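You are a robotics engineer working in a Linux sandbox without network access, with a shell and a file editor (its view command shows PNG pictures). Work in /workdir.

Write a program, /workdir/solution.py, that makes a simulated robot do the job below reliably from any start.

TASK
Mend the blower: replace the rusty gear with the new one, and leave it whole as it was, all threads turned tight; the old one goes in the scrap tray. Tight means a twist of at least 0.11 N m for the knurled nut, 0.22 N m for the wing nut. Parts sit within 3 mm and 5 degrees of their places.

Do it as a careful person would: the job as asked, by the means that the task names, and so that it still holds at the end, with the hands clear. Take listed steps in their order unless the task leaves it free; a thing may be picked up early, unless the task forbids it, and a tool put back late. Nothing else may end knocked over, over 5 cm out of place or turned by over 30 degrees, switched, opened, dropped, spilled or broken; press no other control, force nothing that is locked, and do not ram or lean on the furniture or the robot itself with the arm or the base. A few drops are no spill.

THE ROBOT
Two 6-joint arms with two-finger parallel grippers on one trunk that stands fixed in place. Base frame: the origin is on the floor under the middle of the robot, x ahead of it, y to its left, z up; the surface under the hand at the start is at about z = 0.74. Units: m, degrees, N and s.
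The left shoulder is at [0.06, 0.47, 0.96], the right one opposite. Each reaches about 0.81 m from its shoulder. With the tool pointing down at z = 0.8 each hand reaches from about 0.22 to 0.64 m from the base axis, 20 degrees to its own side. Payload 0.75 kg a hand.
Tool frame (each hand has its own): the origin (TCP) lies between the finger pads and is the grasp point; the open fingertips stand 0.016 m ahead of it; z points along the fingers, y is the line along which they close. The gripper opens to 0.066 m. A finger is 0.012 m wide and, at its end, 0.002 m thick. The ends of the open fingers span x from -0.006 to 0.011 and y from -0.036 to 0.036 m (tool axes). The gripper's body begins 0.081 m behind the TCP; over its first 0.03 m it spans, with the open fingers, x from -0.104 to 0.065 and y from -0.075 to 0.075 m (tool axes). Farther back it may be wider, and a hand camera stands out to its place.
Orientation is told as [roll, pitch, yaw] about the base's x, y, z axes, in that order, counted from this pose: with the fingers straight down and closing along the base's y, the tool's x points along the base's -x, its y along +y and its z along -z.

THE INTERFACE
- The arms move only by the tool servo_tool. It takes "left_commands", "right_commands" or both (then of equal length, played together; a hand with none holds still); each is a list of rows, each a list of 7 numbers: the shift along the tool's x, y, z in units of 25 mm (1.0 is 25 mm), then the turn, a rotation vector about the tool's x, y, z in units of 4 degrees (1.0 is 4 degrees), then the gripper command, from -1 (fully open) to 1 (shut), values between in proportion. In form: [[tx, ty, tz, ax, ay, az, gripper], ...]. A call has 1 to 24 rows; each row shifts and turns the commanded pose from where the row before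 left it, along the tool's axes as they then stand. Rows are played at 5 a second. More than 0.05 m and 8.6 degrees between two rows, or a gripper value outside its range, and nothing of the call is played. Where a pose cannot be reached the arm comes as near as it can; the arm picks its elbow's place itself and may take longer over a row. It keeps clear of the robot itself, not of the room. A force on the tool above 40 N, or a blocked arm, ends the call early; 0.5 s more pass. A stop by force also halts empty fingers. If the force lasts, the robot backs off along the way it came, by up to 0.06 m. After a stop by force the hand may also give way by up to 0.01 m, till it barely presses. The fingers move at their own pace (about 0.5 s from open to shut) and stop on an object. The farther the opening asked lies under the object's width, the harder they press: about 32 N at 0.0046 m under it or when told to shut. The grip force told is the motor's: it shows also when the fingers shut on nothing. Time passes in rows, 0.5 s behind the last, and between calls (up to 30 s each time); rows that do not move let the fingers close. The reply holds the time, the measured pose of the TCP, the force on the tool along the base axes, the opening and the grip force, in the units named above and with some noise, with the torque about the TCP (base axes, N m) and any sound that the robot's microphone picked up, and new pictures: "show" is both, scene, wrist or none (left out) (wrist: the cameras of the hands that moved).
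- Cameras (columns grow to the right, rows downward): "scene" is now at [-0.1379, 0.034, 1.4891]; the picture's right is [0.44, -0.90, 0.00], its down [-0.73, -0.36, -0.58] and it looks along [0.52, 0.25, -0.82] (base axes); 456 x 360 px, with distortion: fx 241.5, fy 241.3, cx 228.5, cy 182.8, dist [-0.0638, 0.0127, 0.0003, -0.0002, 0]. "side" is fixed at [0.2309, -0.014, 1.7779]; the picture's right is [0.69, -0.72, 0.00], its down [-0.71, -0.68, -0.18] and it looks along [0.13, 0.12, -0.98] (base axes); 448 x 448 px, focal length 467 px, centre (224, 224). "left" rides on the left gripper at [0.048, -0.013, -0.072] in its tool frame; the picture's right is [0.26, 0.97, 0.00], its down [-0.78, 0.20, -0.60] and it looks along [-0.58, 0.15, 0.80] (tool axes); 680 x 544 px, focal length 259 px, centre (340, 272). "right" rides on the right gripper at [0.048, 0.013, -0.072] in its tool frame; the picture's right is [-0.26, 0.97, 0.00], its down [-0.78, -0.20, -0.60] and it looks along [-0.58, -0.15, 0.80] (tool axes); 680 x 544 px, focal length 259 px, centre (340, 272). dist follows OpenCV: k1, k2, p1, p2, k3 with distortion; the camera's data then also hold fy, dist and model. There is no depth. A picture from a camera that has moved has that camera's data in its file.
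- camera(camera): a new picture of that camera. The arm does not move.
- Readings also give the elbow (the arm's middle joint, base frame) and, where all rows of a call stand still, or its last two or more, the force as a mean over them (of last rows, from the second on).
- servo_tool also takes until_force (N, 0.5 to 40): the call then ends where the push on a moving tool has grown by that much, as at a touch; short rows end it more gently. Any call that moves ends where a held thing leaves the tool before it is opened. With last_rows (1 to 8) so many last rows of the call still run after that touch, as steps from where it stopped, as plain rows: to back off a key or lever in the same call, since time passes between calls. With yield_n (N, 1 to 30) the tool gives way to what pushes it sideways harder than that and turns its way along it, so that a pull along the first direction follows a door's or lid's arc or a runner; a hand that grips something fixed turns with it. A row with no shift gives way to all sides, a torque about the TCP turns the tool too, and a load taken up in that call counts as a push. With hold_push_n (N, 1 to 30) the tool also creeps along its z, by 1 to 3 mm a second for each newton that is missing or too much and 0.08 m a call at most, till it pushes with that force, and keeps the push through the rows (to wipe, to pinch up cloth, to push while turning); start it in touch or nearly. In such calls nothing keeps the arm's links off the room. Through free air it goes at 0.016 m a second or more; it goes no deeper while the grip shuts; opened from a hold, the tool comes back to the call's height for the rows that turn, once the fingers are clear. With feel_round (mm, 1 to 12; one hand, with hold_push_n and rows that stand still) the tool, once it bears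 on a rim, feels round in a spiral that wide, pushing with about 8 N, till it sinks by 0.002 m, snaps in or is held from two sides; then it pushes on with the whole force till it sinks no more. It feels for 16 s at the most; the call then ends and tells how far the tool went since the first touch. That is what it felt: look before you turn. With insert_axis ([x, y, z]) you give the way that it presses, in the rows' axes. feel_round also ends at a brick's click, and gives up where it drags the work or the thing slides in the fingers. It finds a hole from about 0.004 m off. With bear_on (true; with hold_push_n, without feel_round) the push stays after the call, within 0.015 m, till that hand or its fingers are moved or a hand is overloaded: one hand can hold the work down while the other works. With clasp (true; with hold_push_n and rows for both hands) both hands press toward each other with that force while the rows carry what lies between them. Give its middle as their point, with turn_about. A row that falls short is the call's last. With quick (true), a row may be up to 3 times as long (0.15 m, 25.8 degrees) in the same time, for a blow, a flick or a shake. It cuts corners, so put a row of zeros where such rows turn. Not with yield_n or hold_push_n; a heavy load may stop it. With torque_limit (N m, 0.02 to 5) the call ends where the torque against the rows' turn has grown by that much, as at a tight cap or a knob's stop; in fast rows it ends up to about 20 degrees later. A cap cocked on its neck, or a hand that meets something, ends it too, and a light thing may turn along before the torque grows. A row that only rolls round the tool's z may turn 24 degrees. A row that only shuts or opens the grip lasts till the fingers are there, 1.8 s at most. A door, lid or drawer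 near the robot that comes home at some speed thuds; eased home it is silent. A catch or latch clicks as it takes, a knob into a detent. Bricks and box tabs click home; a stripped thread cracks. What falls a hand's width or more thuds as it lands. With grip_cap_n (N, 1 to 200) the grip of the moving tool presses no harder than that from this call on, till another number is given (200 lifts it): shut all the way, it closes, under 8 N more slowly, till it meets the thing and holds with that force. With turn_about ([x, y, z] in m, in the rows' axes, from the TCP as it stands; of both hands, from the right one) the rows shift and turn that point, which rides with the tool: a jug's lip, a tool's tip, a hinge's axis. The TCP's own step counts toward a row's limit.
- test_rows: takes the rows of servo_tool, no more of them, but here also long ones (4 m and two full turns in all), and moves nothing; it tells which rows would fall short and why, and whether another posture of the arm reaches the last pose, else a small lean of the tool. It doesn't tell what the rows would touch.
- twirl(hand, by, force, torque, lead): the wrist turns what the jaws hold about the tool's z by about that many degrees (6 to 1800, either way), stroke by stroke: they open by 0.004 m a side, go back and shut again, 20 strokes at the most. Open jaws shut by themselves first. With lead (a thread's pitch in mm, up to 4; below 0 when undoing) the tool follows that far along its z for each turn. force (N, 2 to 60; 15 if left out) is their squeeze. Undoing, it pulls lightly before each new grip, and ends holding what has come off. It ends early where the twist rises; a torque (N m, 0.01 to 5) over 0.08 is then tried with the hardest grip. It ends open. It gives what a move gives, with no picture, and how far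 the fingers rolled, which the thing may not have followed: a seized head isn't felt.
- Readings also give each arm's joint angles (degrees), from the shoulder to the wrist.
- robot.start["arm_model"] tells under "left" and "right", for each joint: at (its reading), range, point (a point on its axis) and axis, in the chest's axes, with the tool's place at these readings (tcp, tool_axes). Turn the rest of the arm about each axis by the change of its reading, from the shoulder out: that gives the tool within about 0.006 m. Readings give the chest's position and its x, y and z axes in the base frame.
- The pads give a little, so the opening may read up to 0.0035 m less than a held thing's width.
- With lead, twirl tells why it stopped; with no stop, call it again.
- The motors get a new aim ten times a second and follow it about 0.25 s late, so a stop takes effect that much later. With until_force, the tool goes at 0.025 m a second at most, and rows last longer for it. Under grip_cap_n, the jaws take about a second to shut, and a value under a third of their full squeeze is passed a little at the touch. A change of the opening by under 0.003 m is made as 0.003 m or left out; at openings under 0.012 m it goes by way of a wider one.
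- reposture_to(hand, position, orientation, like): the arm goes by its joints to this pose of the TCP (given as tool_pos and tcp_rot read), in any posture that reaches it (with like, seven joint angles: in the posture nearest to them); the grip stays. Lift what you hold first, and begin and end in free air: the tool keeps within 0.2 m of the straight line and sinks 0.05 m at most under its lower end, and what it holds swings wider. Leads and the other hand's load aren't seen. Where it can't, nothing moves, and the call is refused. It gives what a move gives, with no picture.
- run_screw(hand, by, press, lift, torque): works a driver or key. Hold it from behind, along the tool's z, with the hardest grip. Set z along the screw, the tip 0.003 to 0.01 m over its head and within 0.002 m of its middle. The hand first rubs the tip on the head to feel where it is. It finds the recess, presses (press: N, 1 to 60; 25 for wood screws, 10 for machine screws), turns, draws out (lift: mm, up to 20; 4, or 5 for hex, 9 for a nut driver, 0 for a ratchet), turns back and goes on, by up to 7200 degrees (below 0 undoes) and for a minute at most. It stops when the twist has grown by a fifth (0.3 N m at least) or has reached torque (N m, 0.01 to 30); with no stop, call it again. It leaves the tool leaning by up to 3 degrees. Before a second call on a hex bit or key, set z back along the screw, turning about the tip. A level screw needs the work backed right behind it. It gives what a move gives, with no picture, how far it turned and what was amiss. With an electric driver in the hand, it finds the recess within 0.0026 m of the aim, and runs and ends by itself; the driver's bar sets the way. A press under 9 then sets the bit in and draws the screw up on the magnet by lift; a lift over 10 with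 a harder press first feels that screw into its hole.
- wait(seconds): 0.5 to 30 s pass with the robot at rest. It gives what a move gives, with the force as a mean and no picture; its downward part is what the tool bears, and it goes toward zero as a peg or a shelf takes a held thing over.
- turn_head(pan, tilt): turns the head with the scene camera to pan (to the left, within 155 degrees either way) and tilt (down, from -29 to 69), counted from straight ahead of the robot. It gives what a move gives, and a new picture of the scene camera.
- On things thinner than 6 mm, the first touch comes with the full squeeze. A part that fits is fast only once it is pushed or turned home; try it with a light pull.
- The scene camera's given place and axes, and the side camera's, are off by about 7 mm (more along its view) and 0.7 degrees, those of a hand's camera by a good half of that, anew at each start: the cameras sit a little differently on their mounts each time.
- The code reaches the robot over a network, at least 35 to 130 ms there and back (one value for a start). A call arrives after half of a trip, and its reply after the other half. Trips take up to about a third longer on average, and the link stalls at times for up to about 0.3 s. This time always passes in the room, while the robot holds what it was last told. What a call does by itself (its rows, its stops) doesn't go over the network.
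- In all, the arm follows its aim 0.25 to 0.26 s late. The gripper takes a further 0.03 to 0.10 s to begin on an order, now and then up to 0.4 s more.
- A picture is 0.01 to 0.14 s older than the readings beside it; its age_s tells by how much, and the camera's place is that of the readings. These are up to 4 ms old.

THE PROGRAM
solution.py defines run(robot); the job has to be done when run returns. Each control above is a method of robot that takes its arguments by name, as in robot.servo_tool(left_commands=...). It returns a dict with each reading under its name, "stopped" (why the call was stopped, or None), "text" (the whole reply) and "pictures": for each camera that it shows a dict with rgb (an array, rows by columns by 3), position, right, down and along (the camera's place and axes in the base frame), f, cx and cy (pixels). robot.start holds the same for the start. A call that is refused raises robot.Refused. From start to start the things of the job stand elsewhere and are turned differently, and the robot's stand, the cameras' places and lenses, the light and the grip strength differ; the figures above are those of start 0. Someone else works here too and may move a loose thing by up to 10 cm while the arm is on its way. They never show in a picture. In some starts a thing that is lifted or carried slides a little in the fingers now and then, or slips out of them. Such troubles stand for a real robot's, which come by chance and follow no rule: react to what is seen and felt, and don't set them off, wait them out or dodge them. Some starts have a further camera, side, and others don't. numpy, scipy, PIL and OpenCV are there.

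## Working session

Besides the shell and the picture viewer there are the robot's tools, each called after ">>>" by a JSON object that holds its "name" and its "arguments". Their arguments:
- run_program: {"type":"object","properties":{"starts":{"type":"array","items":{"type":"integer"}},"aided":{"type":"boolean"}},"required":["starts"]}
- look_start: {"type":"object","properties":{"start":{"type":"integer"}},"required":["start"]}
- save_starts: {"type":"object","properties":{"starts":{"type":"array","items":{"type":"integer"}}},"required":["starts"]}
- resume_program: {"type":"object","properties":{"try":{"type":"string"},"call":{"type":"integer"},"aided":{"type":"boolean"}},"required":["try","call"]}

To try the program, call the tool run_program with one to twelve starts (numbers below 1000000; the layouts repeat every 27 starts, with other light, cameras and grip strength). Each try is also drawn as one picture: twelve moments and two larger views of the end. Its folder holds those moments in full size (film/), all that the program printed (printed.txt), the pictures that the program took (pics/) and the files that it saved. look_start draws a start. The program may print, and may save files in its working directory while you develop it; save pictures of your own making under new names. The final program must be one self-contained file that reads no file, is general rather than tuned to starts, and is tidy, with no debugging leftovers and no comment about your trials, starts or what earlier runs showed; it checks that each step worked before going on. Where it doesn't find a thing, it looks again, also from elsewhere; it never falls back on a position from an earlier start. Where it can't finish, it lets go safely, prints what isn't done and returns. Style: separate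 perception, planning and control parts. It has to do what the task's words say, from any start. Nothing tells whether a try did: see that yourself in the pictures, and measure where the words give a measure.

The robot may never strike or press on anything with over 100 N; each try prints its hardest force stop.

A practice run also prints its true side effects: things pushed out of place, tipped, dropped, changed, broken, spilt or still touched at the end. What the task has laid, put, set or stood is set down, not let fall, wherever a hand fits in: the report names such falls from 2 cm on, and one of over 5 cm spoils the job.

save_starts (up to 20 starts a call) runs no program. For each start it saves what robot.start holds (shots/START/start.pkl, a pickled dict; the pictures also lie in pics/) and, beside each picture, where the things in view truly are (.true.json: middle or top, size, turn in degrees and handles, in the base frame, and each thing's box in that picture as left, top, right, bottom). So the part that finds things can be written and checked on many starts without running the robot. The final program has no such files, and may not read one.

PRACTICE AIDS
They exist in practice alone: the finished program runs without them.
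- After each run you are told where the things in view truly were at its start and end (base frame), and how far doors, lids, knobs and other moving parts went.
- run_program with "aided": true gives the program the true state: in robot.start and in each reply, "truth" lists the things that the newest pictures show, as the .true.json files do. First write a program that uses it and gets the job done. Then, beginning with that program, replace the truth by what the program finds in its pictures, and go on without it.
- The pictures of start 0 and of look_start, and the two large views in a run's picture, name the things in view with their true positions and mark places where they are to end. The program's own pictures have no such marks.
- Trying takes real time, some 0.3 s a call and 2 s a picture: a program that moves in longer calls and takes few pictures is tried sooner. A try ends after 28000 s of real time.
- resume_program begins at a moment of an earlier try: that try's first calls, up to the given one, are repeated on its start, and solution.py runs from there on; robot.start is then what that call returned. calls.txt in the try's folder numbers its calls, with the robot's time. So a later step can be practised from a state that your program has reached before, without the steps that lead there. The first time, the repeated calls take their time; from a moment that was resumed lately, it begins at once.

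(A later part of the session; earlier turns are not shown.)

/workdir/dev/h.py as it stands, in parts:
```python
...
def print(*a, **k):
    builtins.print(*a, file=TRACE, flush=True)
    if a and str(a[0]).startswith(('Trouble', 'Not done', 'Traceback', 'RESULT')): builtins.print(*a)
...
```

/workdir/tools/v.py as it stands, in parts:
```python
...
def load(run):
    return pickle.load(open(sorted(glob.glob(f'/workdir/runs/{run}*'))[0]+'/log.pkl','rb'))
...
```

```bash
cd /workdir && cat > /tmp/pl.py <<'E'
import pickle, sys, numpy as np
np.set_printoptions(precision=2, suppress=True, linewidth=220)
run, a, b = sys.argv[1], int(sys.argv[2]), int(sys.argv[3])
for p in pickle.load(open(f'runs/{run}/plays.pkl','rb')):
    if a <= p['call'] <= b:
        print(p['call'], p['by'][-3:-1], len(p['aims']), 'q', p['q'].round(1), 'daim', (p['aims'][-1]-p['aim0']).round(2), 'dq', (p['q']-p['q0']).round(2), 'lead', (p['aims'][-1]-p['q']).round(2), p['force'])
E
python /tmp/pl.py 067_start57 602 614; echo; python /tmp/pl.py 067_start56 594 605; echo; python /tmp/pl.py 067_start42 1613 1624; grep -c "settle False" runs/067_*/trace.txt;  grep -c "settle True" runs/067_*/trace.txt
```

```text
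603 ['lower', 'step'] 1 q [35.5 64.3 37.3 -0.6 65.4  6. ] daim [-0.01  0.24  0.    0.   -0.26  0.  ] dq [-0.01  0.04  0.21 -0.02 -0.45 -0.  ] lead [-0.4  -0.96  0.73 -0.22 -1.12  0.41] [-9.5  6.2  3.3]
604 ['lower', 'step'] 1 q [35.5 64.3 37.6 -0.6 64.9  6.1] daim [ 0.01  0.24  0.    0.   -0.16  0.  ] dq [ 0.02  0.01  0.32 -0.03 -0.53  0.03] lead [-0.41 -0.73  0.41 -0.19 -0.74  0.38] [ 1.4 -1.2  3. ]
605 ['lower', 'step'] 1 q [35.5 64.5 37.5 -0.6 64.8  6.1] daim [-0.    0.23  0.    0.   -0.08  0.  ] dq [-0.01  0.17 -0.11  0.   -0.06 -0.01] lead [-0.41 -0.67  0.52 -0.19 -0.76  0.39] [-1.8  0.1  3.5]
606 ['lower', 'step'] 1 q [35.5 64.7 37.4 -0.6 64.6  6.1] daim [0.01 0.12 0.   0.   0.05 0.  ] dq [-0.02  0.19 -0.08 -0.01 -0.21 -0.01] lead [-0.38 -0.75  0.6  -0.19 -0.5   0.41] [ 1.4 -2.9  3.9]
607 ['settle', 'step'] 1 q [35.5 64.8 37.9 -0.6 65.   6.1] daim [ 0.03 -0.02  0.    0.    0.28  0.  ] dq [ 0.    0.06  0.46 -0.01  0.39  0.02] lead [-0.36 -0.82  0.15 -0.18 -0.61  0.39] [-18.3  13.2   2.6]
608 ['settle', 'step'] 2 q [35.5 65.  37.1 -0.5 66.1  5.9] daim [ 0.03 -2.01  0.    0.    0.67  0.  ] dq [ 0.01  0.21 -0.8   0.08  1.08 -0.13] lead [-0.33 -3.05  0.94 -0.26 -1.02  0.51] [ 15.7 -10.8  -3.2]
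609 ['settle', 'step'] 1 q [35.5 65.  37.  -0.6 65.8  5.9] daim [ 0.   -0.17  0.    0.   -0.47  0.  ] dq [-0.03  0.01 -0.05 -0.03 -0.27 -0.02] lead [-0.31 -3.24  0.99 -0.23 -1.22  0.53] [ 1.2 -1.7 -3.3]
610 ['settle', 'step'] 1 q [35.8 64.9 37.3 -0.6 65.2  6.3] daim [ 0.42 -0.16  0.    0.   -0.26  0.  ] dq [ 0.29 -0.1   0.25 -0.04 -0.66  0.39] lead [-0.17 -3.3   0.74 -0.19 -0.83  0.15] [ 19.1 -13.   -3.5]
611 ['settle', 'step'] 1 q [35.8 64.8 37.5 -0.6 64.9  6.3] daim [-0.24 -0.17  0.    0.    0.04  0.  ] dq [ 0.01 -0.13  0.23 -0.02 -0.2   0.02] lead [-0.42 -3.34  0.51 -0.18 -0.58  0.13] [-0.6  0.4 -4.6]
612 ['settle', 'step'] 1 q [35.7 64.9 36.4 -0.6 65.9  6.1] daim [-0.25 -0.15  0.    0.    0.03  0.  ] dq [-0.12  0.15 -1.15  0.06  1.   -0.25] lead [-0.54 -3.63  1.66 -0.23 -1.55  0.38] [-6.3  3.1 -2.6]
613 ['settle', 'step'] 3 q [35.3 65.2 37.6 -0.4 66.4  6. ] daim [-0.14  3.17  0.    0.    1.34  0.  ] dq [-0.38  0.28  1.2   0.12  0.42 -0.09] lead [-0.3  -0.74  0.46 -0.36 -0.63  0.47] [-10.7   7.6   2.7]
614 ['settle', 'step'] 3 q [35.6 65.3 37.1 -0.4 67.1  6.1] daim [ 0.59 -2.42  0.    0.    0.05  0.  ] dq [ 0.29  0.12 -0.44  0.03  0.72  0.08] lead [-0.   -3.27  0.9  -0.39 -1.3   0.38] [-2.1  3.  -4. ]

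594 ['lower', 'step'] 1 q [ 39.8  15.2 131.5   0.4  34.4 108.3] daim [ 0.12  0.18  0.02  0.   -0.13  0.  ] dq [ 0.19  0.07  0.14  0.01 -0.22  0.18] lead [ 1.42  0.35  0.12  0.16 -0.16  2.69] [ 3.  -1.3  5.2]
596 ['lower', 'step'] 1 q [ 38.4  15.9 131.5   0.4  34.1 108.4] daim [-1.67  0.45  0.04  0.   -0.55  0.  ] dq [-1.43  0.68 -0.06  0.01 -0.31  0.06] lead [ 1.18  0.12  0.22  0.15 -0.4   2.63] [-0.5 -1.6  5.1]
597 ['lower', 'step'] 1 q [ 39.3  16.4 131.6   0.4  33.8 108.4] daim [ 1.27  0.27  0.02  0.   -0.45  0.  ] dq [ 0.98  0.51  0.06 -0.05 -0.34  0.03] lead [ 1.47 -0.12  0.18  0.2  -0.51  2.6 ] [0.9 0.  4.4]
598 ['settle', 'step'] 2 q [ 39.7  16.4 131.6   0.4  33.8 108.4] daim [ 0.31 -1.58 -0.02  0.    0.65  0.  ] dq [ 0.35 -0.05  0.09  0.06  0.05 -0.  ] lead [ 1.43 -1.65  0.07  0.14  0.09  2.6 ] [ 5.6 -4.4 -6.3]
599 ['settle', 'step'] 1 q [ 38.5  16.1 131.6   0.7  33.8 108.2] daim [-1.59 -0.25 -0.02  0.   -0.23  0.  ] dq [-1.17 -0.23 -0.01  0.23 -0.02 -0.17] lead [ 1.02 -1.68  0.06 -0.09 -0.13  2.77] [ 4.8 -3.8 -7.2]
600 ['settle', 'step'] 1 q [ 39.   16.1 131.6   0.7  33.9 108.2] daim [ 1.03  0.    0.    0.   -0.32  0.  ] dq [ 0.49 -0.06 -0.03 -0.    0.09 -0.01] lead [ 1.56 -1.61  0.09 -0.09 -0.54  2.78] [ 5.3 -2.4 -5.8]
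601 ['settle', 'step'] 1 q [ 39.7  16.1 131.6   0.7  33.9 108.2] daim [ 0.54  0.    0.    0.   -0.31  0.  ] dq [ 0.69  0.01 -0.02 -0.    0.01 -0.01] lead [ 1.41 -1.62  0.11 -0.08 -0.87  2.79] [ 2.6 -0.6 -4.5]
602 ['settle', 'step'] 1 q [ 38.4  16.  131.6   0.6  33.  108.4] daim [-1.66  0.    0.    0.   -0.3   0.  ] dq [-1.3  -0.1   0.02 -0.05 -0.96  0.14] lead [ 1.06 -1.52  0.09 -0.03 -0.2   2.65] [ 6.  -5.6 -6.3]
603 ['settle', 'step'] 2 q [ 39.1  15.9 131.6   0.6  33.1 105.4] daim [ 1.16  1.41  0.01  0.    0.36 -3.17] dq [ 0.66 -0.06  0.01 -0.    0.16 -2.94] lead [ 1.56 -0.05  0.09 -0.03 -0.    2.42] [0.4 0.1 1.7]
604 ['settle', 'step'] 1 q [ 39.9  16.  131.7   0.2  33.1 108. ] daim [0.51 0.18 0.01 0.   0.13 2.63] dq [ 0.81  0.09  0.08 -0.42  0.    2.56] lead [1.27 0.04 0.02 0.39 0.13 2.5 ] [-1.7  2.   1.9]
605 ['settle', 'step'] 1 q [ 38.7  16.  131.7   0.2  33.2 108.4] daim [-1.5  -0.   -0.    0.    0.14  0.59] dq [-1.19 -0.02 -0.03  0.01  0.05  0.4 ] lead [0.96 0.06 0.05 0.38 0.21 2.69] [-0.2  0.2  2.5]

1613 ['lower', 'step'] 1 q [ 65.2  46.7  70.9   3.   61.6 -33.7] daim [-0.14  0.24  0.05  0.   -0.57  0.  ] dq [-0.23  0.49  0.09  0.08 -0.66 -0.1 ] lead [-0.14 -0.36 -0.15  0.25 -0.13 -0.14] [2.5 5.  2.9]
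1615 ['lower', 'step'] 1 q [ 65.3  46.6  71.2   3.   60.7 -33.7] daim [ 0.33  0.25  0.04  0.   -0.63  0.  ] dq [ 0.04 -0.04  0.33  0.04 -0.87 -0.  ] lead [ 0.15 -0.07 -0.43  0.21  0.11 -0.14] [ 0.8 -1.8  4. ]
1616 ['lower', 'step'] 1 q [ 65.4  46.8  71.1   3.   60.6 -33.6] daim [ 0.06  0.18  0.03  0.   -0.31  0.  ] dq [ 0.15  0.21 -0.05 -0.06 -0.08  0.07] lead [ 0.06 -0.1  -0.35  0.27 -0.12 -0.21] [-0.4 -1.9  3.3]
1617 ['settle', 'step'] 1 q [ 65.4  47.1  71.1   3.   60.6 -33.6] daim [-0.22 -0.   -0.    0.   -0.11  0.  ] dq [ 0.04  0.24 -0.01 -0.03 -0.01  0.04] lead [-0.2  -0.34 -0.34  0.29 -0.22 -0.25] [ -4.5 -10.9   2. ]
1618 ['settle', 'step'] 2 q [ 65.4  47.1  71.    3.   60.8 -33.6] daim [-0.1  -2.14 -0.03  0.    0.44  0.  ] dq [-0.03 -0.   -0.08  0.03  0.23 -0.03] lead [-0.27 -2.48 -0.28  0.26 -0.   -0.22] [ 4.3 10.2 -4.4]
1619 ['settle', 'step'] 1 q [ 65.3  47.   71.1   3.1  60.7 -33.6] daim [-0.09 -0.17 -0.02  0.   -0.1   0.  ] dq [-0.07 -0.06  0.07  0.06 -0.1  -0.01] lead [-0.29 -2.59 -0.37  0.2  -0.01 -0.21] [ 3.   6.8 -5. ]
1620 ['settle', 'step'] 1 q [ 65.2  47.   71.1   3.1  60.7 -33.7] daim [-0.03 -0.15 -0.02  0.   -0.1   0.  ] dq [-0.09 -0.02  0.03  0.    0.   -0.09] lead [-0.23 -2.72 -0.42  0.2  -0.11 -0.12] [ 6.  11.9 -5.1]
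1621 ['settle', 'step'] 1 q [ 65.3  47.   71.2   3.1  60.7 -33.8] daim [ 0.37 -0.14 -0.02  0.   -0.13  0.  ] dq [ 0.01 -0.06  0.03  0.06 -0.05 -0.12] lead [ 0.13 -2.8  -0.47  0.13 -0.2  -0.  ] [ 0.8  0.1 -7. ]
1622 ['settle', 'step'] 1 q [ 65.4  46.9  71.1   3.   60.7 -33.8] daim [ 0.02 -0.1  -0.01  0.   -0.14  0.  ] dq [ 0.12 -0.01 -0.05 -0.1   0.    0.07] lead [ 0.03 -2.89 -0.43  0.23 -0.34 -0.07] [ 0.5  1.4 -5.8]
1623 ['settle', 'step'] 1 q [ 65.4  46.7  71.1   3.   60.1 -33.7] daim [-0.19 -0.07 -0.01  0.   -0.11  0.  ] dq [ 0.03 -0.25 -0.06 -0.04 -0.56  0.05] lead [-0.18 -2.72 -0.38  0.27  0.1  -0.12] [ 6.3 13.5 -3.9]
1624 ['settle', 'step'] 2 q [ 65.3  46.6  71.2   3.   59.8 -33.8] daim [-0.07  2.29  0.03  0.   -0.03  0.  ] dq [-0.07 -0.07  0.15  0.04 -0.3  -0.1 ] lead [-0.18 -0.35 -0.5   0.23  0.37 -0.02] [1.5 4.4 3.4]
runs/067_start41/trace.txt:6
runs/067_start42/trace.txt:22
runs/067_start45/trace.txt:9
runs/067_start47/trace.txt:5
runs/067_start48/trace.txt:6
runs/067_start50/trace.txt:13
runs/067_start52/trace.txt:10
runs/067_start54/trace.txt:6
runs/067_start56/trace.txt:8
runs/067_start57/trace.txt:17
runs/067_start59/trace.txt:4
runs/067_start61/trace.txt:12
runs/067_start41/trace.txt:74
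runs/067_start42/trace.txt:81
runs/067_start45/trace.txt:77
runs/067_start47/trace.txt:80
runs/067_start48/trace.txt:76
runs/067_start50/trace.txt:75
runs/067_start52/trace.txt:78
runs/067_start54/trace.txt:79
runs/067_start56/trace.txt:75
runs/067_start57/trace.txt:74
runs/067_start59/trace.txt:76
runs/067_start61/trace.txt:77
```

```bash
cd /workdir && cat src/35_world.py src/40_plan.py
```

```text
# How high on a part's axis the tool's origin goes, the opening that holds it, and the opening to come with.
Grip = namedtuple('Grip', 'z width gap')

# A place at which a fallen part can be pinched: a point in it, the line along which the jaws close, and the opening.
Hold = namedtuple('Hold', 'point line width')


class Part:
    """A thing of the job. Its place is in the tool's frame while held, in the housing's while mounted,
    and else in the base frame; None until it has been seen. Its gates are the heights at which it meets a
    pin on its way down to its seat, and it looks the same after a turn by its period (0: by any angle).
    A nut has the twist (N m) that counts as tight, and the angle by which it has been unwound.
    A part is tipped while it may lie in another way than upright; its rests are the turns that lead to such ways."""

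    def __init__(self, name, shape, grip=None, seat=None, gates=(), period=0, teeth=0, tight=0.0, rests=(), holds=()):
        self.name, self.shapes, self.grip, self.seat, self.gates = name, [shape(False), shape(True)], grip, seat, gates
        self.period, self.teeth, self.tight, self.rests, self.holds = period, teeth, tight, [(0, 0, 0), *rests], holds
        self.place, self.mounted, self.holder, self.tipped = seat, seat is not None, None, False
        self.unwound, self.width = 0.0, 0.0
        self.radius = np.linalg.norm(self.shape.corners[:, :2], axis=1).max()
        self.middle = (self.shape.corners.min(axis=0) + self.shape.corners.max(axis=0)) / 2

    @property
    def shape(self):
        return self.shapes[int(self.tipped)]

    def frame(self, calibration):
        """Its pose in the base frame."""
        if self.holder:
            return self.holder.tool @ self.place
        return calibration.housing @ self.place if self.mounted else self.place

    def resting(self, rotation):
        """Its pose, so turned, on level ground with its middle over the origin."""
        return pose((*-(rotation @ self.middle)[:2], -(self.shape.corners @ rotation[2]).min()), rotation)

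    def lying(self, point, step):
        """For each way in which it may rest, its poses at a point of the ground, at turns so far apart."""
        for rest in self.rests if self.tipped else self.rests[:1]:
            period = 360 if rest[0] % 180 or rest[1] else self.period if self.period > 90 else 1
            yield [upright(*point, yaw) @ self.resting(turn(rest))
                   for yaw in range(0, period, step * (1 if self.period >= 180 and not self.tight else 2))]


def job_parts():
    along_x, along_y, along_z = np.eye(3)
    gear = dict(grip=Grip(38, 15, 30), seat=upright(GEAR_X, 0, 52), gates=[PIN_TOP], teeth=36,
                rests=[(16, 0, 0), (105, 0, 0), (127, 0, 0), (180, 0, 0)],
                holds=[Hold((0, 0, 27), along_y, 15), Hold((0, 0, 4), along_y, 56.5)])
    parts = {
        'knurl': Part('knurled nut', knurled_nut_shape, Grip(19, 28.7, 52), upright(POST_X, 0, 131), [POST_TOP],
                      tight=0.11, rests=[(90, 0, 0), (180, 0, 0)], holds=[Hold((0, 0, 8.5), along_y, 29)]),
        'crank': Part('crank', crank_shape, Grip(18, 31.4, 42), upright(POST_X, 0, HUB_TOP, -90), [POST_TOP, SQUARE_TOP],
                      360, rests=[(87, 0, 0), (-87, 0, 0), (0, 206, 0)],
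                      holds=[Hold((0, 0, 7), along_y, 31.4), Hold((35, 0, 4), along_y, 15), Hold((35, 0, 4), along_z, 7.8),
                             Hold((CRANK_LENGTH, 0, 42), along_x, 22), Hold((CRANK_LENGTH, 0, 42), along_y, 22)]),
        'bridge': Part('gear bridge', bridge_shape, Grip(17.3, 37.4, 54), upright(BRIDGE_X, 0, 86),
                       [POST_TOP, SQUARE_TOP, HUB_TOP, STUD_TOP, PIN_TOP], 360,
                       rests=[(90, 0, 0), (0, 16, 0), (0, -16, 0)],
                       holds=[Hold((x, 0, 4), line, width) for x in (0, -20, 20, -45, 45)
                              for line, width in ((along_y, 37.4), (along_z, 8))]),
        'wheel': Part('crank wheel', wheel_shape, Grip(62, 23.4, 40), upright(POST_X, 0, 62), [POST_TOP], 90, 40,
                      rests=[(14, 0, 0), (108, 0, 0), (180, 0, 0)],
                      holds=[Hold((0, 0, 50), along_y, 23.4), Hold((0, 0, 32), along_y, 23.4)]),
        'rusty': Part('rusty gear', partial(gear_shape, 'rust'), **gear),
        'new': Part('new gear', partial(gear_shape, 'brass'), **gear),
        'tray': Part('scrap tray', tray_shape, period=180),
    }
    for key, x in zip(('inner', 'outer'), STUD_XS):
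        parts[key] = Part(f'{key} wing nut', wing_nut_shape, Grip(19.5, 16.7, 30), upright(x, 0, 94), [STUD_TOP], 180,
                          tight=0.22, rests=[(16, 0, 0), (101, 0, 0), (114, 0, 0)],
                          holds=[Hold((0, 0, 8), along_y, 16.7), Hold((0, 0, 18.5), along_x, 44)])
    parts['new'].place, parts['new'].mounted = None, False
    return parts


class View:
    """A hand camera's picture, with the poses (in the camera's frame) at which things should appear."""

    def __init__(self, arm, picture, parts):
        self.arm, self.picture, self.parts = arm, picture, parts
        self.joints, self.opening, self.calibration = arm.joints, arm.opening, arm.calibration

    @property
    def tool(self):
        return inverse(self.calibration.mount)

    @property
    def base(self):
        return self.tool @ inverse(self.calibration.tool(self.joints))

    @property
    def housing(self):
        return self.base @ self.calibration.housing

    def carrier(self, part):
        return self.tool if part.holder else self.housing if part.mounted else self.base

    def carried(self):
        fingers = [(FINGER_SCREENS[side], self.tool @ pose((0, side * self.opening / 2, 0))) for side in (-1, 1)]
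        return fingers + [(part.shape, self.tool @ part.place) for part in self.parts if part.holder is self.arm]

    def around(self, but=None):
        """Everything that is known, but for one part."""
        resting = [(part.shape, self.carrier(part) @ part.place) for part in self.parts
                   if not part.holder and part.place is not None]
        return [(shape, frame) for shape, frame in [(HOUSING, self.housing)] + resting + self.carried()
                if but is None or shape is not but.shape]

    def sight_fingers(self):
        """Learns how the camera sits on the gripper."""
        told = inverse(self.calibration.told_mount)
        _, guess = best_match(self.picture, [(finger_outline(self.opening, 0.35), np.eye(4))], [], [told],
                              lattice((12, 12, 14), 1), 70)
        fit = fit_shape(self.picture, finger_outline(self.opening), guess, spread(4, 0.3),
                        [(BACKDROP, np.eye(4))], centre=told)
        if fit.support > 0.85:
            self.calibration.saw_fingers(fit)
        return fit.support > 0.85

    def fit_housing(self, doubt):
        expected, covariance = self.calibration.expect_housing(self.joints, doubt)
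        riders = [(part.shape, part.place) for part in self.parts if part.mounted]
        guess, error = expected, math.sqrt(np.trace(covariance[:3, :3]))
        if error > 8:
            swing, reach = (48, (130, 130, 0)) if doubt > 30 else (16, (60, 60, 24))
            _, guess = best_match(self.picture, [(HOUSING, np.eye(4))] + riders, self.carried(),
                                  [expected @ upright(0, 0, 0, yaw) for yaw in range(-swing, swing + 1, 4)],
                                  lattice(reach, 3) @ expected[:3, :3].T)
        spans = (8, 6, 4, 3, 2.5, 2) if error > 2 else (4, 2.5, 2)
        return fit_shape(self.picture, HOUSING, guess, np.linalg.inv(4 * covariance), self.carried(), riders,
                         spans, expected)

    def sight_housing(self):
        """Learns from the housing's edges where it and the camera are, allowing that it may have been moved."""
        self.calibration.moved_to(self.joints)
        best, best_doubt = None, None
        for doubt in (0.1, 3, 15, 50):
            fit = self.fit_housing(doubt)
            if best is None or fit.support > best.support + 0.06:
                best, best_doubt = fit, doubt
            if best.support > 0.76:
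                break
        if best.support > 0.62:
            self.calibration.saw_housing(self.joints, best, best_doubt)
        return best.support > 0.62

    def fit_part(self, part, guess, prior):
        overhangs = part.holder is not None or part.mounted and part.period == 360
        others = self.around(part) + [(BACKDROP, np.eye(4))] * overhangs
        phases = np.array([0, -120, 120]) / part.teeth if part.teeth else [0]
        return max((fit_shape(self.picture, part.shape, guess @ upright(0, 0, 0, phase), prior, others, spans=(5, 3, 2, 2))
                    for phase in phases), key=lambda fit: fit.length)

    def match(self, part, frames, shifts):
        return best_match(self.picture, [(part.shape, np.eye(4))], self.around(part), frames, shifts)

    def best_fit(self, part, guesses, shift, angle):
        """Fits a part from each guess, with shift and angle as the errors to expect; a change of tilt counts against a fit.
        If the best one is good, the part takes its place. Gives the share of the edges that were found then, and else 0."""
        before = inverse(self.carrier(part) @ part.place)
        fit = max((self.fit_part(part, guess, spread(shift, angle, guess)) for guess in guesses),
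                  key=lambda fit: fit.length * fit.support * math.exp(-tilt_of(before @ fit.pose) / 40))
        colour = self.match(part, [fit.pose], np.zeros((1, 3)))[0]
        if fit.length < 25 or min(fit.support, colour) < 0.25 or fit.support + colour < 0.85:
            return 0.0
        part.place = inverse(self.carrier(part)) @ fit.pose
        if part.period == 90 and not part.holder:
            pitch = 360 / part.teeth
            part.place = part.place @ upright(0, 0, 0, pitch * round(square_angle(self.picture, fit.pose) / pitch))
        return fit.support

    def guesses(self, part, reach, turns):
        """Where a part should appear, and where its colours match best within reach and at the turns (in its own axes)."""
        guesses = [self.carrier(part) @ part.place]
        if any(reach) or len(turns) > 1:
            pivot = pose((0, 0, part.grip.z - 10)) if part.grip else np.eye(4)
            frames = [guesses[0] @ pivot @ pose(rotation=turn(vector)) @ inverse(pivot) for vector in turns]
            matched = self.match(part, frames, lattice(reach, max(1.0, max(reach) / 16)) @ guesses[0][:3, :3].T)[1]
            guesses += [matched @ pose(slide) for slide in lattice((reach[0] * (part.period == 360), 0, 0), 4)]
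        return guesses

    def sight(self, part, shift, angle, reach=(0, 0, 0), turns=((0, 0, 0),)):
        return self.best_fit(part, self.guesses(part, reach, turns), shift, angle)

    def sight_held(self, part):
        """Learns how a part sits in the fingers, also after it has slid or swung."""
        place, pads, usual = part.place, pose((3, 0, 12)), 0.5 if part.teeth else 0.7
        if self.sight(part, 1.5, 2.5) > usual:
            return True
        part.place = place
        guesses = [self.tool @ pads @ pose((slide, 0, 0), turn((0, angle, 0))) @ inverse(pads) @ place
                   for angle in range(-28, 29, 4) for slide in (0, -4, 4)]
        spins = [(0, 0, angle) for angle in range(-40, 41, 5) if part.period == 180]
        guesses += self.guesses(part, (8, 8, 8), [place[1, :3] * angle for angle in range(-60, 61, 5)] + spins)
        if self.best_fit(part, guesses, 1.5, 2.5) > usual - 0.25:
            return True
        part.place = place
        return False

    def sight_loose(self, part, reach=14):
        turns = [(0, 0, angle) for angle in (range(-12, 13, 3) if part.period > 90 else [0])]
        found = self.sight(part, (2, 2, 2.5), (0.6, 0.6, 4), (reach, reach, 4), turns)
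        if found:
            part.place = upright(*part.place[:3, 3], yaw_of(part.place))
        return found

    def search(self, part, centre, reach, allowed):
        """Looks all over the ground round a place, where that is allowed (a test on points). The part takes the
        best match's place if that is good."""
        base, centre = self.base, np.r_[centre[:2], TABLE_TOP]
        points = centre + lattice((reach, reach, 0), np.clip(part.radius / 7, 3, 5))
        points[:, 2] = ground(points, self.calibration.housing)
        points = points[allowed(points)]
        if not len(points):
            return False
        self.picture.blank(self.around(part), 0.25 * part.tipped)
        breadth, height = np.median(np.ptp(part.shape.corners, axis=0)) + 25, inverse(base)[2, 3] - TABLE_TOP - HOUSING_TOP
        self.picture.blank_wide(int(self.picture.focal[0] * breadth / height))
        score, frame = best_match(self.picture, [(part.shape, np.eye(4))], [],
                                  [base @ frame for frames in part.lying(centre, 15) for frame in frames],
                                  (points - centre) @ base[:3, :3].T, 30)
        self.picture.unblank()
        if score > 0.3:
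            part.place = inverse(base) @ frame
        return score > 0.3


def ground(points, housing):
    """The height of what lies under points: the blower's housing or the table."""
    return TABLE_TOP + HOUSING_TOP * (np.linalg.norm(points[..., :2] - housing[:2, 3], axis=-1) < 103)


class Recogniser:
    """Makes out from two views how a tipped part lies. A match is a score with a pose in the base frame."""

    def __init__(self, views, part):
        self.part, self.views = part, [(view, view.base) for view in views]
        for view in views:
            view.picture.blank(view.around(part), 0.25)

    def match(self, frame, shifts):
        scores = np.mean([stencil_scores(view.picture, *stencil(view.picture, [(self.part.shape, base @ frame)], view.carried(), 26),
                                         shifts @ base[:3, :3].T) for view, base in self.views], axis=0)
        return scores.max(), pose(frame[:3, 3] + shifts[scores.argmax()], frame[:3, :3])

    def rough_matches(self, point):
        """The best match for each way of resting, and the best one that is turned well away from it."""
        reach = 28 if self.part.period == 360 else 18
        shifts = np.vstack([lattice((reach, reach, 0), reach / 6) + UP * height for height in (0, 9, 18)])
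        for frames in self.part.lying(point, 10):
            matches = sorted((self.match(frame, shifts) for frame in frames), key=lambda match: -match[0])
            yield matches[0]
            yield from [match for match in matches if abs(difference(match[1], matches[0][1])[5]) > 60][:1]

    def tumble(self, match):
        """Turns the part this way and that while its colours match better."""
        middle, shifts = pose(self.part.middle), lattice((3, 3, 3), 1.5)
        for angle in (14, 10, 6):
            for axis in np.eye(6)[3:]:
                frames = [nudged(match[1] @ middle, axis * sense * angle) @ inverse(middle) for sense in (-1, 1)]
< truncated lines 264-301 >
...   score, frame = best_match(picture, bodies, [], frames, lattice((250, 650, 0), step) @ camera[:3, :3].T)
    return picture.told @ frame if score > 0.3 else None


class TableMap:
    """Where the table has been seen to be bare, and where the standing leaflet covers it."""

    STEP, CORNER = 10.0, np.array([150.0, -800.0])

    def __init__(self):
        self.bare, self.leaflet = np.zeros((2, 70, 161), bool)
        self.points = at_height(np.argwhere(~self.bare) * self.STEP + self.CORNER, TABLE_TOP)

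    def update(self, view):
        ahead = apply(view.base, self.points)
        pixels = view.picture.project(ahead)
        seen = (ahead[:, 2] > 20) & view.picture.inside(pixels, 3) & (pixels[:, 1] < 0.75 * len(view.picture.rgb))
        seen[seen] = np.isinf(cast(view.around(), np.zeros(3), unit(ahead[seen]))[0])
        seen = cv2.erode(seen.reshape(self.bare.shape).astype(np.uint8), np.ones((3, 3))) > 0
        for cells, material, least in ((self.bare, 'table', 0.25), (self.leaflet, 'paper', 0.6)):
            likeness = view.picture.shows(MATERIAL[material], ahead).reshape(cells.shape).astype(np.float32)
            cells[seen] = cv2.medianBlur(likeness, 3)[seen] > least

    def leaflet_points(self):
        return np.vstack([self.points[self.leaflet.ravel()] + UP * height for height in (80, 160)])

    def cells(self, points):
        index = ((points[..., :2] - self.CORNER) / self.STEP).round().astype(int)
        return tuple(np.moveaxis(np.clip(index, 0, np.array(self.bare.shape) - 1), -1, 0))

    def surrounds(self, points, radius):
        """Whether points lie on the bare table, or in a gap of it that is within this radius."""
        beyond = distance_transform_edt(~self.bare) * self.STEP > radius
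        return distance_transform_edt(~beyond)[self.cells(points)] * self.STEP > radius - self.STEP

    def room(self, obstacles):
        """For each cell, the distance to the nearest obstacle point or unknown ground."""
        free = np.pad(self.bare[1:-1, 1:-1], 1)
        free[self.cells(obstacles)] = False
        return distance_transform_edt(free) * self.STEP


# ======================================================================================
# Planning
# ======================================================================================

SWIVEL_LIMIT = 170.0
UPRIGHT_REACH, FAR_REACH, DECK_EDGE = 595.0, 650.0, 200.0
SEARCH_OFFSETS = np.vstack([(0, 0), ring(0.6, 4), ring(1.0, 4, start=45)])


def choose_arm(arms, housing, part):
    """The arm that does a part: the one nearest to the blower, unless the part's seat is too far for it."""
    main = min(arms, key=lambda arm: arm.chain.distance(housing[:3, 3]))
    if part.seat is None and part.place is None:
        return main
    point = part.place[:3, 3] if part.seat is None else apply(housing, part.seat[:3, 3])
    return min(arms, key=lambda arm: max(arm.chain.distance(point), UPRIGHT_REACH) - 10 * (arm is main))


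def lies_in_tray(part, tray):
    return bool((np.abs(apply(inverse(tray.place), part.place[:3, 3])[:2]) < (45, 25)).all())


def obstacle_points(calibration, parts, table, but=None, whole=False):
    """Points on all that stands on the table, but for one part; if whole, also on the blower as it will be."""
    bodies = [(HOUSING, calibration.housing)] + [(part.shape, part.frame(calibration)) for part in parts
                                                 if part is not but and part.place is not None and not part.holder]
    bodies += [(part.shape, calibration.housing @ part.seat) for part in parts if whole and part.seat is not None]
    return np.vstack([apply(frame, np.vstack([shape.points[::3], shape.corners[::3]])) for shape, frame in bodies]
                     + [table.leaflet_points()])


def off_pads(points):
    """How far points (in the tool's frame) lie outside the fingers' outline, as seen along the jaws; below 0 inside."""
    x, back = points[:, 0], FINGERTIP - points[:, 2]
    return np.max([-2 - 0.35 * back - x, x - 7.9 - 0.21 * back, -back, back - 51], axis=0)


def finger_room(points, inner, outer):
    """The least distance of points (in the tool's frame) from the fingers, as these go from one opening to another."""
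    y, back = np.abs(points[:, 1]), FINGERTIP - points[:, 2]
    return float(np.max([off_pads(points), inner / 2 - y, y - outer / 2 - 1.9 - 0.42 * back], axis=0).min(initial=100))


def clearance(tool, gap, obstacles):
    """The least distance between the gripper and the obstacle points, but for those on the tool's axis or at its tips."""
    boxes = np.array([[(-30, gap / 2 + 5, -81), (24, gap / 2 + 28, -35)],
                      [(24, 0, -110), (75, 40, -58)], [(-104, 0, -250), (65, 75, -81)]])
    points = apply(inverse(tool), obstacles)
    points = points[(points[:, 2] < 10) & (np.abs(np.linalg.norm(points[:, :2], axis=1) - 100) < 86)]
    points[:, 1] = np.abs(points[:, 1])
    outside = np.maximum(np.maximum(boxes[:, 0] - points[:, None], points[:, None] - boxes[:, 1]), 0)
    return float(np.linalg.norm(outside, axis=2).min(initial=finger_room(points, gap, gap)))


def merit(arm, tool, gap, obstacles):
    """How well a pose suits an arm: room round the gripper, little rolling, and level jaws where it must lean."""
    swivel, leaning = arm.chain.swivel(tool), arm.chain.reachable(tool)
    slant = math.degrees(math.asin(abs(leaning[2, 1])))
    return min(clearance(leaning, gap, obstacles), 20) - 0.015 * abs(swivel - arm.swivel) - slant \
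        - 100 * (abs(swivel) > SWIVEL_LIMIT - 6)


def grip_pose(part, frame, heading):
    """The tool's pose for gripping a part that lies at this pose; flat sides set the heading up to a half turn."""
    if part.period >= 180:
        heading += wrap(yaw_of(frame) - heading, 180)
    return tool_at(apply(frame, (0, 0, part.grip.z)), heading)


def choose_grip(arm, part, obstacles):
    """The heading to grip a part with, such that it can also be put on its seat."""
    frame, seat = part.frame(arm.calibration), arm.calibration.housing @ part.seat

    def worth(angle):
        value = merit(arm, grip_pose(part, frame, yaw_of(frame) + angle), part.grip.gap, obstacles)
        if part.period == 360:
            at_seat = arm.chain.swivel(grip_pose(part, seat, yaw_of(seat) + angle))
            value -= 100 * (abs(at_seat) > SWIVEL_LIMIT - 6)
        return value

    return yaw_of(frame) + max(range(0, 360, 180 if part.period >= 180 else 15), key=worth)


def hemmed_in(arm, part, obstacles):
    """Whether there is no room for the gripper to take a standing part by its usual grip."""
    tool = grip_pose(part, part.place, choose_grip(arm, part, obstacles))
    return clearance(arm.chain.reachable(tool), part.grip.gap, obstacles) < 1.5


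def choose_yaw(arm, part, frame, obstacles):
    """Of the poses that equal this one for the held part, the one that suits the arm best."""
    frames = [frame @ upright(0, 0, 0, yaw) for yaw in range(0, 360, part.period or 15)]
    return max(frames, key=lambda option: merit(arm, option @ inverse(part.place), part.grip.gap, obstacles))


def ground_room(tool, gap, floor):
    """How far the fingertips stay above the floor (a height for each point), and the rest of the gripper beyond a margin."""
    corners = [(-2, gap / 2 + 2, FINGERTIP), (7.9, gap / 2 + 2, FINGERTIP), (-104, 75, -81), (65, 75, -81), (75, 40, -58)]
    points = apply(tool, np.vstack([corners, np.multiply(corners, (1, -1, 1))]))
    return float((points[:, 2] - floor(points) - np.tile([0, 0, 10, 10, 6], 2)).min())


def stance(part, place):
    """The tool's pose over the origin at which a part, held at this place, stands as upright as the gripper can lean."""
    top = TOOL_DOWN @ place[:3, 2]
    for lean in np.linspace(min(tilt_of(TOOL_DOWN @ place[:3, :3]), 48), 0, 13):
        tool = part.resting(turn(unit(np.cross(top, UP)) * lean) @ TOOL_DOWN @ place[:3, :3]) @ inverse(place)
        if abs(tool[2, 1]) < 0.42 and ground_room(tool, FULL_OPENING, lambda _: 0.0) > -3:
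            break
    return tool


def holds_of(part):
    """A tipped part's holds in the base frame, each with what speaks against it; the last ones just span it."""
    for spin in range(0, 360, part.period if part.period > 90 else 15):
        frame = part.place @ upright(0, 0, 0, spin)
        for point, line, width in part.holds:
            if abs((line := frame[:3, :3] @ line)[2]) < 0.6:
                yield Hold(apply(frame, point), line, width), 50 * abs(line[2]) + 0.3 * norm(point - part.middle)
    corners, middle = apply(part.place, part.shape.corners), apply(part.place, part.middle)
    for line in at_height(ring(1, 18)[:9], 0):
        along = (corners - middle) @ line
        point = np.r_[(middle + line * (along.min() + along.max()) / 2)[:2], corners[:, 2].min() + 4]
        if np.ptp(along) < FULL_OPENING - 8:
            yield Hold(point, line, np.ptp(along)), 70


# The tool's pose for taking a tipped part, the point of the part that it pinches, and the opening to come with.
Pinch = namedtuple('Pinch', 'tool point gap')


def approaches(part, tried):
    """The ways to come at a tipped part with level jaws, cheapest first: cost, the tool's pose and the hold."""
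    options = []
    for (hold, cost), half_turn, lean in product(holds_of(part), (-90, 90), range(-45, 46, 9)):
        heading = math.degrees(math.atan2(hold.line[1], hold.line[0])) + half_turn
        axes = tool_at((0, 0, 0), heading)[:3, :3] @ turn((0, lean, 0))
        tool = pose(hold.point - axes @ (3, 0, FINGERTIP - 5), axes)
        place = inverse(tool) @ part.place
        cost += max(tilt_of(stance(part, place) @ place) - 12, 0) + 0.2 * abs(lean)
        options.append((cost + 20 * sum(norm(difference(tool, other)) < 20 for other in tried), tool, hold))
    return sorted(options, key=lambda option: option[0])


def choose_pinch(arm, part, obstacles, tried):
    """The way to take a tipped part from which it is best stood up, unlike the tool's poses tried before; None if there is none."""
    own = apply(part.place, np.vstack([part.shape.points, part.shape.corners])[::2])
    near = np.vstack([own, obstacles[np.linalg.norm(obstacles[:, :2] - own[:, :2].mean(axis=0), axis=1) < part.radius + 70]])
    passed = np.vstack([near - UP * height for height in (0, 4, 8, 13, 19, 26, 35, 45)])
    around = np.vstack([obstacles[::2] - UP * height for height in (0, 30, 60)])
    floor, least, best = partial(ground, housing=arm.calibration.housing), math.inf, None
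    for cost, first, hold in approaches(part, tried):
        if cost >= least or (cost := cost + arm.chain.strain(first)) >= least:
            continue
        ends = hold.point + np.outer((-0.5, 0.5), hold.line) * hold.width
        for aside, deeper, gap in product((0, -3, 3), (0, 3, 8), (min(hold.width + 16, FULL_OPENING), FULL_OPENING)):
            tool = first @ pose((aside, 0, deeper))
            tool = raised(tool, max(1 - ground_room(tool, gap, floor), 0))
            bite = -off_pads(apply(inverse(tool), ends)).max()
            if bite < -0.5:
                continue
            beside = apply(inverse(tool), near)
            beside = beside[np.abs(beside[:, 1]) > hold.width / 2 + 1.5]
            room = min(finger_room(beside, 0, gap), finger_room(apply(inverse(tool), passed), gap, gap))
            total = cost + 5 * max(4 - room, 0) + 3 * max(6 - bite, 0) + gap / 20
            if room > 0.5 and total < least and clearance(tool, gap, around) > 0.5:
                least, best = total, Pinch(tool, apply(inverse(part.place), hold.point), gap)
    return best


def spare_room(table, room, part, middles, yaws):
    """The gap that would be left round a part with its middle at each of these places on the table."""
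    length, radius = np.ptp(part.shape.corners[:, :2], axis=0) / 2
    spine = np.linspace(radius - length, length - radius, 2 + int(max(length - radius, 0) / 7))
    along = np.stack([np.cos(np.radians(yaws)), np.sin(np.radians(yaws))], axis=-1)
    return room[table.cells(middles[:, None, :2] + spine[:, None] * along[:, None])].min(axis=1) - radius


def choose_parking(arm, taker, part, table, obstacles):
    """A pose on the bare table for the held part, if possible one from where the taker (an arm) can pick it up."""
    room, tool = table.room(obstacles), stance(part, part.place)
    spots = table.points[(room.ravel() > 20) & (table.points[:, 0] > DECK_EDGE + 40)]
    seat = apply(arm.calibration.housing, part.seat[:3, 3])
    cost = np.linalg.norm(spots[:, :2] - seat[:2], axis=1) / 100 + np.maximum(DECK_EDGE + 110 - spots[:, 0], 0) / 10
    for chain in (arm.chain, taker.chain):
        distance = chain.distance(spots)
        cost += np.maximum(np.abs(distance - 390) - 70, 0) / 80 + np.maximum(distance - 580, 0) / 8
    options = []
    for swivel in range(-150, 151, 30):
        headings = arm.chain.bearing(spots) + swivel
        spare = spare_room(table, room, part, spots, headings + yaw_of(tool @ part.place))
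        slant = np.maximum(arm.chain.distance(spots) - 580, 0) * abs(math.sin(math.radians(swivel)))
        total = cost + np.maximum(45 - spare, 0) / 5 + abs(swivel - arm.swivel) / 200 + slant / 10 + 0.5 * (abs(swivel) > 120)
        fits = (spare > 12) & (arm.chain.distance(spots) < 615)
        options += zip(total[fits], spots[fits], headings[fits])
    least, best = math.inf, None
    for total, spot, heading in sorted(options, key=lambda option: option[0])[:1500]:
        there = upright(*spot, heading) @ tool
        if total < least and (tilt_of(tool) > 170 or arm.chain.strain(there) < 4):
            gap = min(clearance(arm.chain.reachable(there), FULL_OPENING if part.tipped else part.grip.gap, obstacles),
                      clearance(tool_at(spot + UP * part.grip.z, heading), part.grip.gap, obstacles))
            if gap > 7 and (total := total + max(16 - gap, 0)) < least:
                least, best = total, there @ part.place
    return best


def lookouts(chain):
    """Poses from which a hand camera sees the arm's side of the table."""
    side = np.sign(chain.shoulder[1])
    return [tool_at((x, side * y, 1050), side * heading)
            for x, y, heading in ((300, 420, 0), (300, 200, -10), (400, 400, -80), (400, 300, 80), (450, 560, -60))]


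def vantage(chain, point, height, swivel=0.0):
    """A pose at that height from which the hand camera sees a point, as near over it as the arm easily gets."""
    bearing, distance = chain.bearing(point), np.clip(chain.distance(point) - 20, 240, 560 - 0.3 * height)
    position = chain.shoulder[:2] + distance * np.array([math.cos(math.radians(bearing)), math.sin(math.radians(bearing))])
    return tool_at((*position, TABLE_TOP + height), bearing + swivel)


def shows_well(tool, point):
    """Whether a point lies in the hand camera's picture and not behind a finger."""
    x, y, z = apply(inverse(tool), point)
    return -0.45 * z < x < 0.45 * z and (abs(y) < 0.2 * z or x > 0.05 * z)
```

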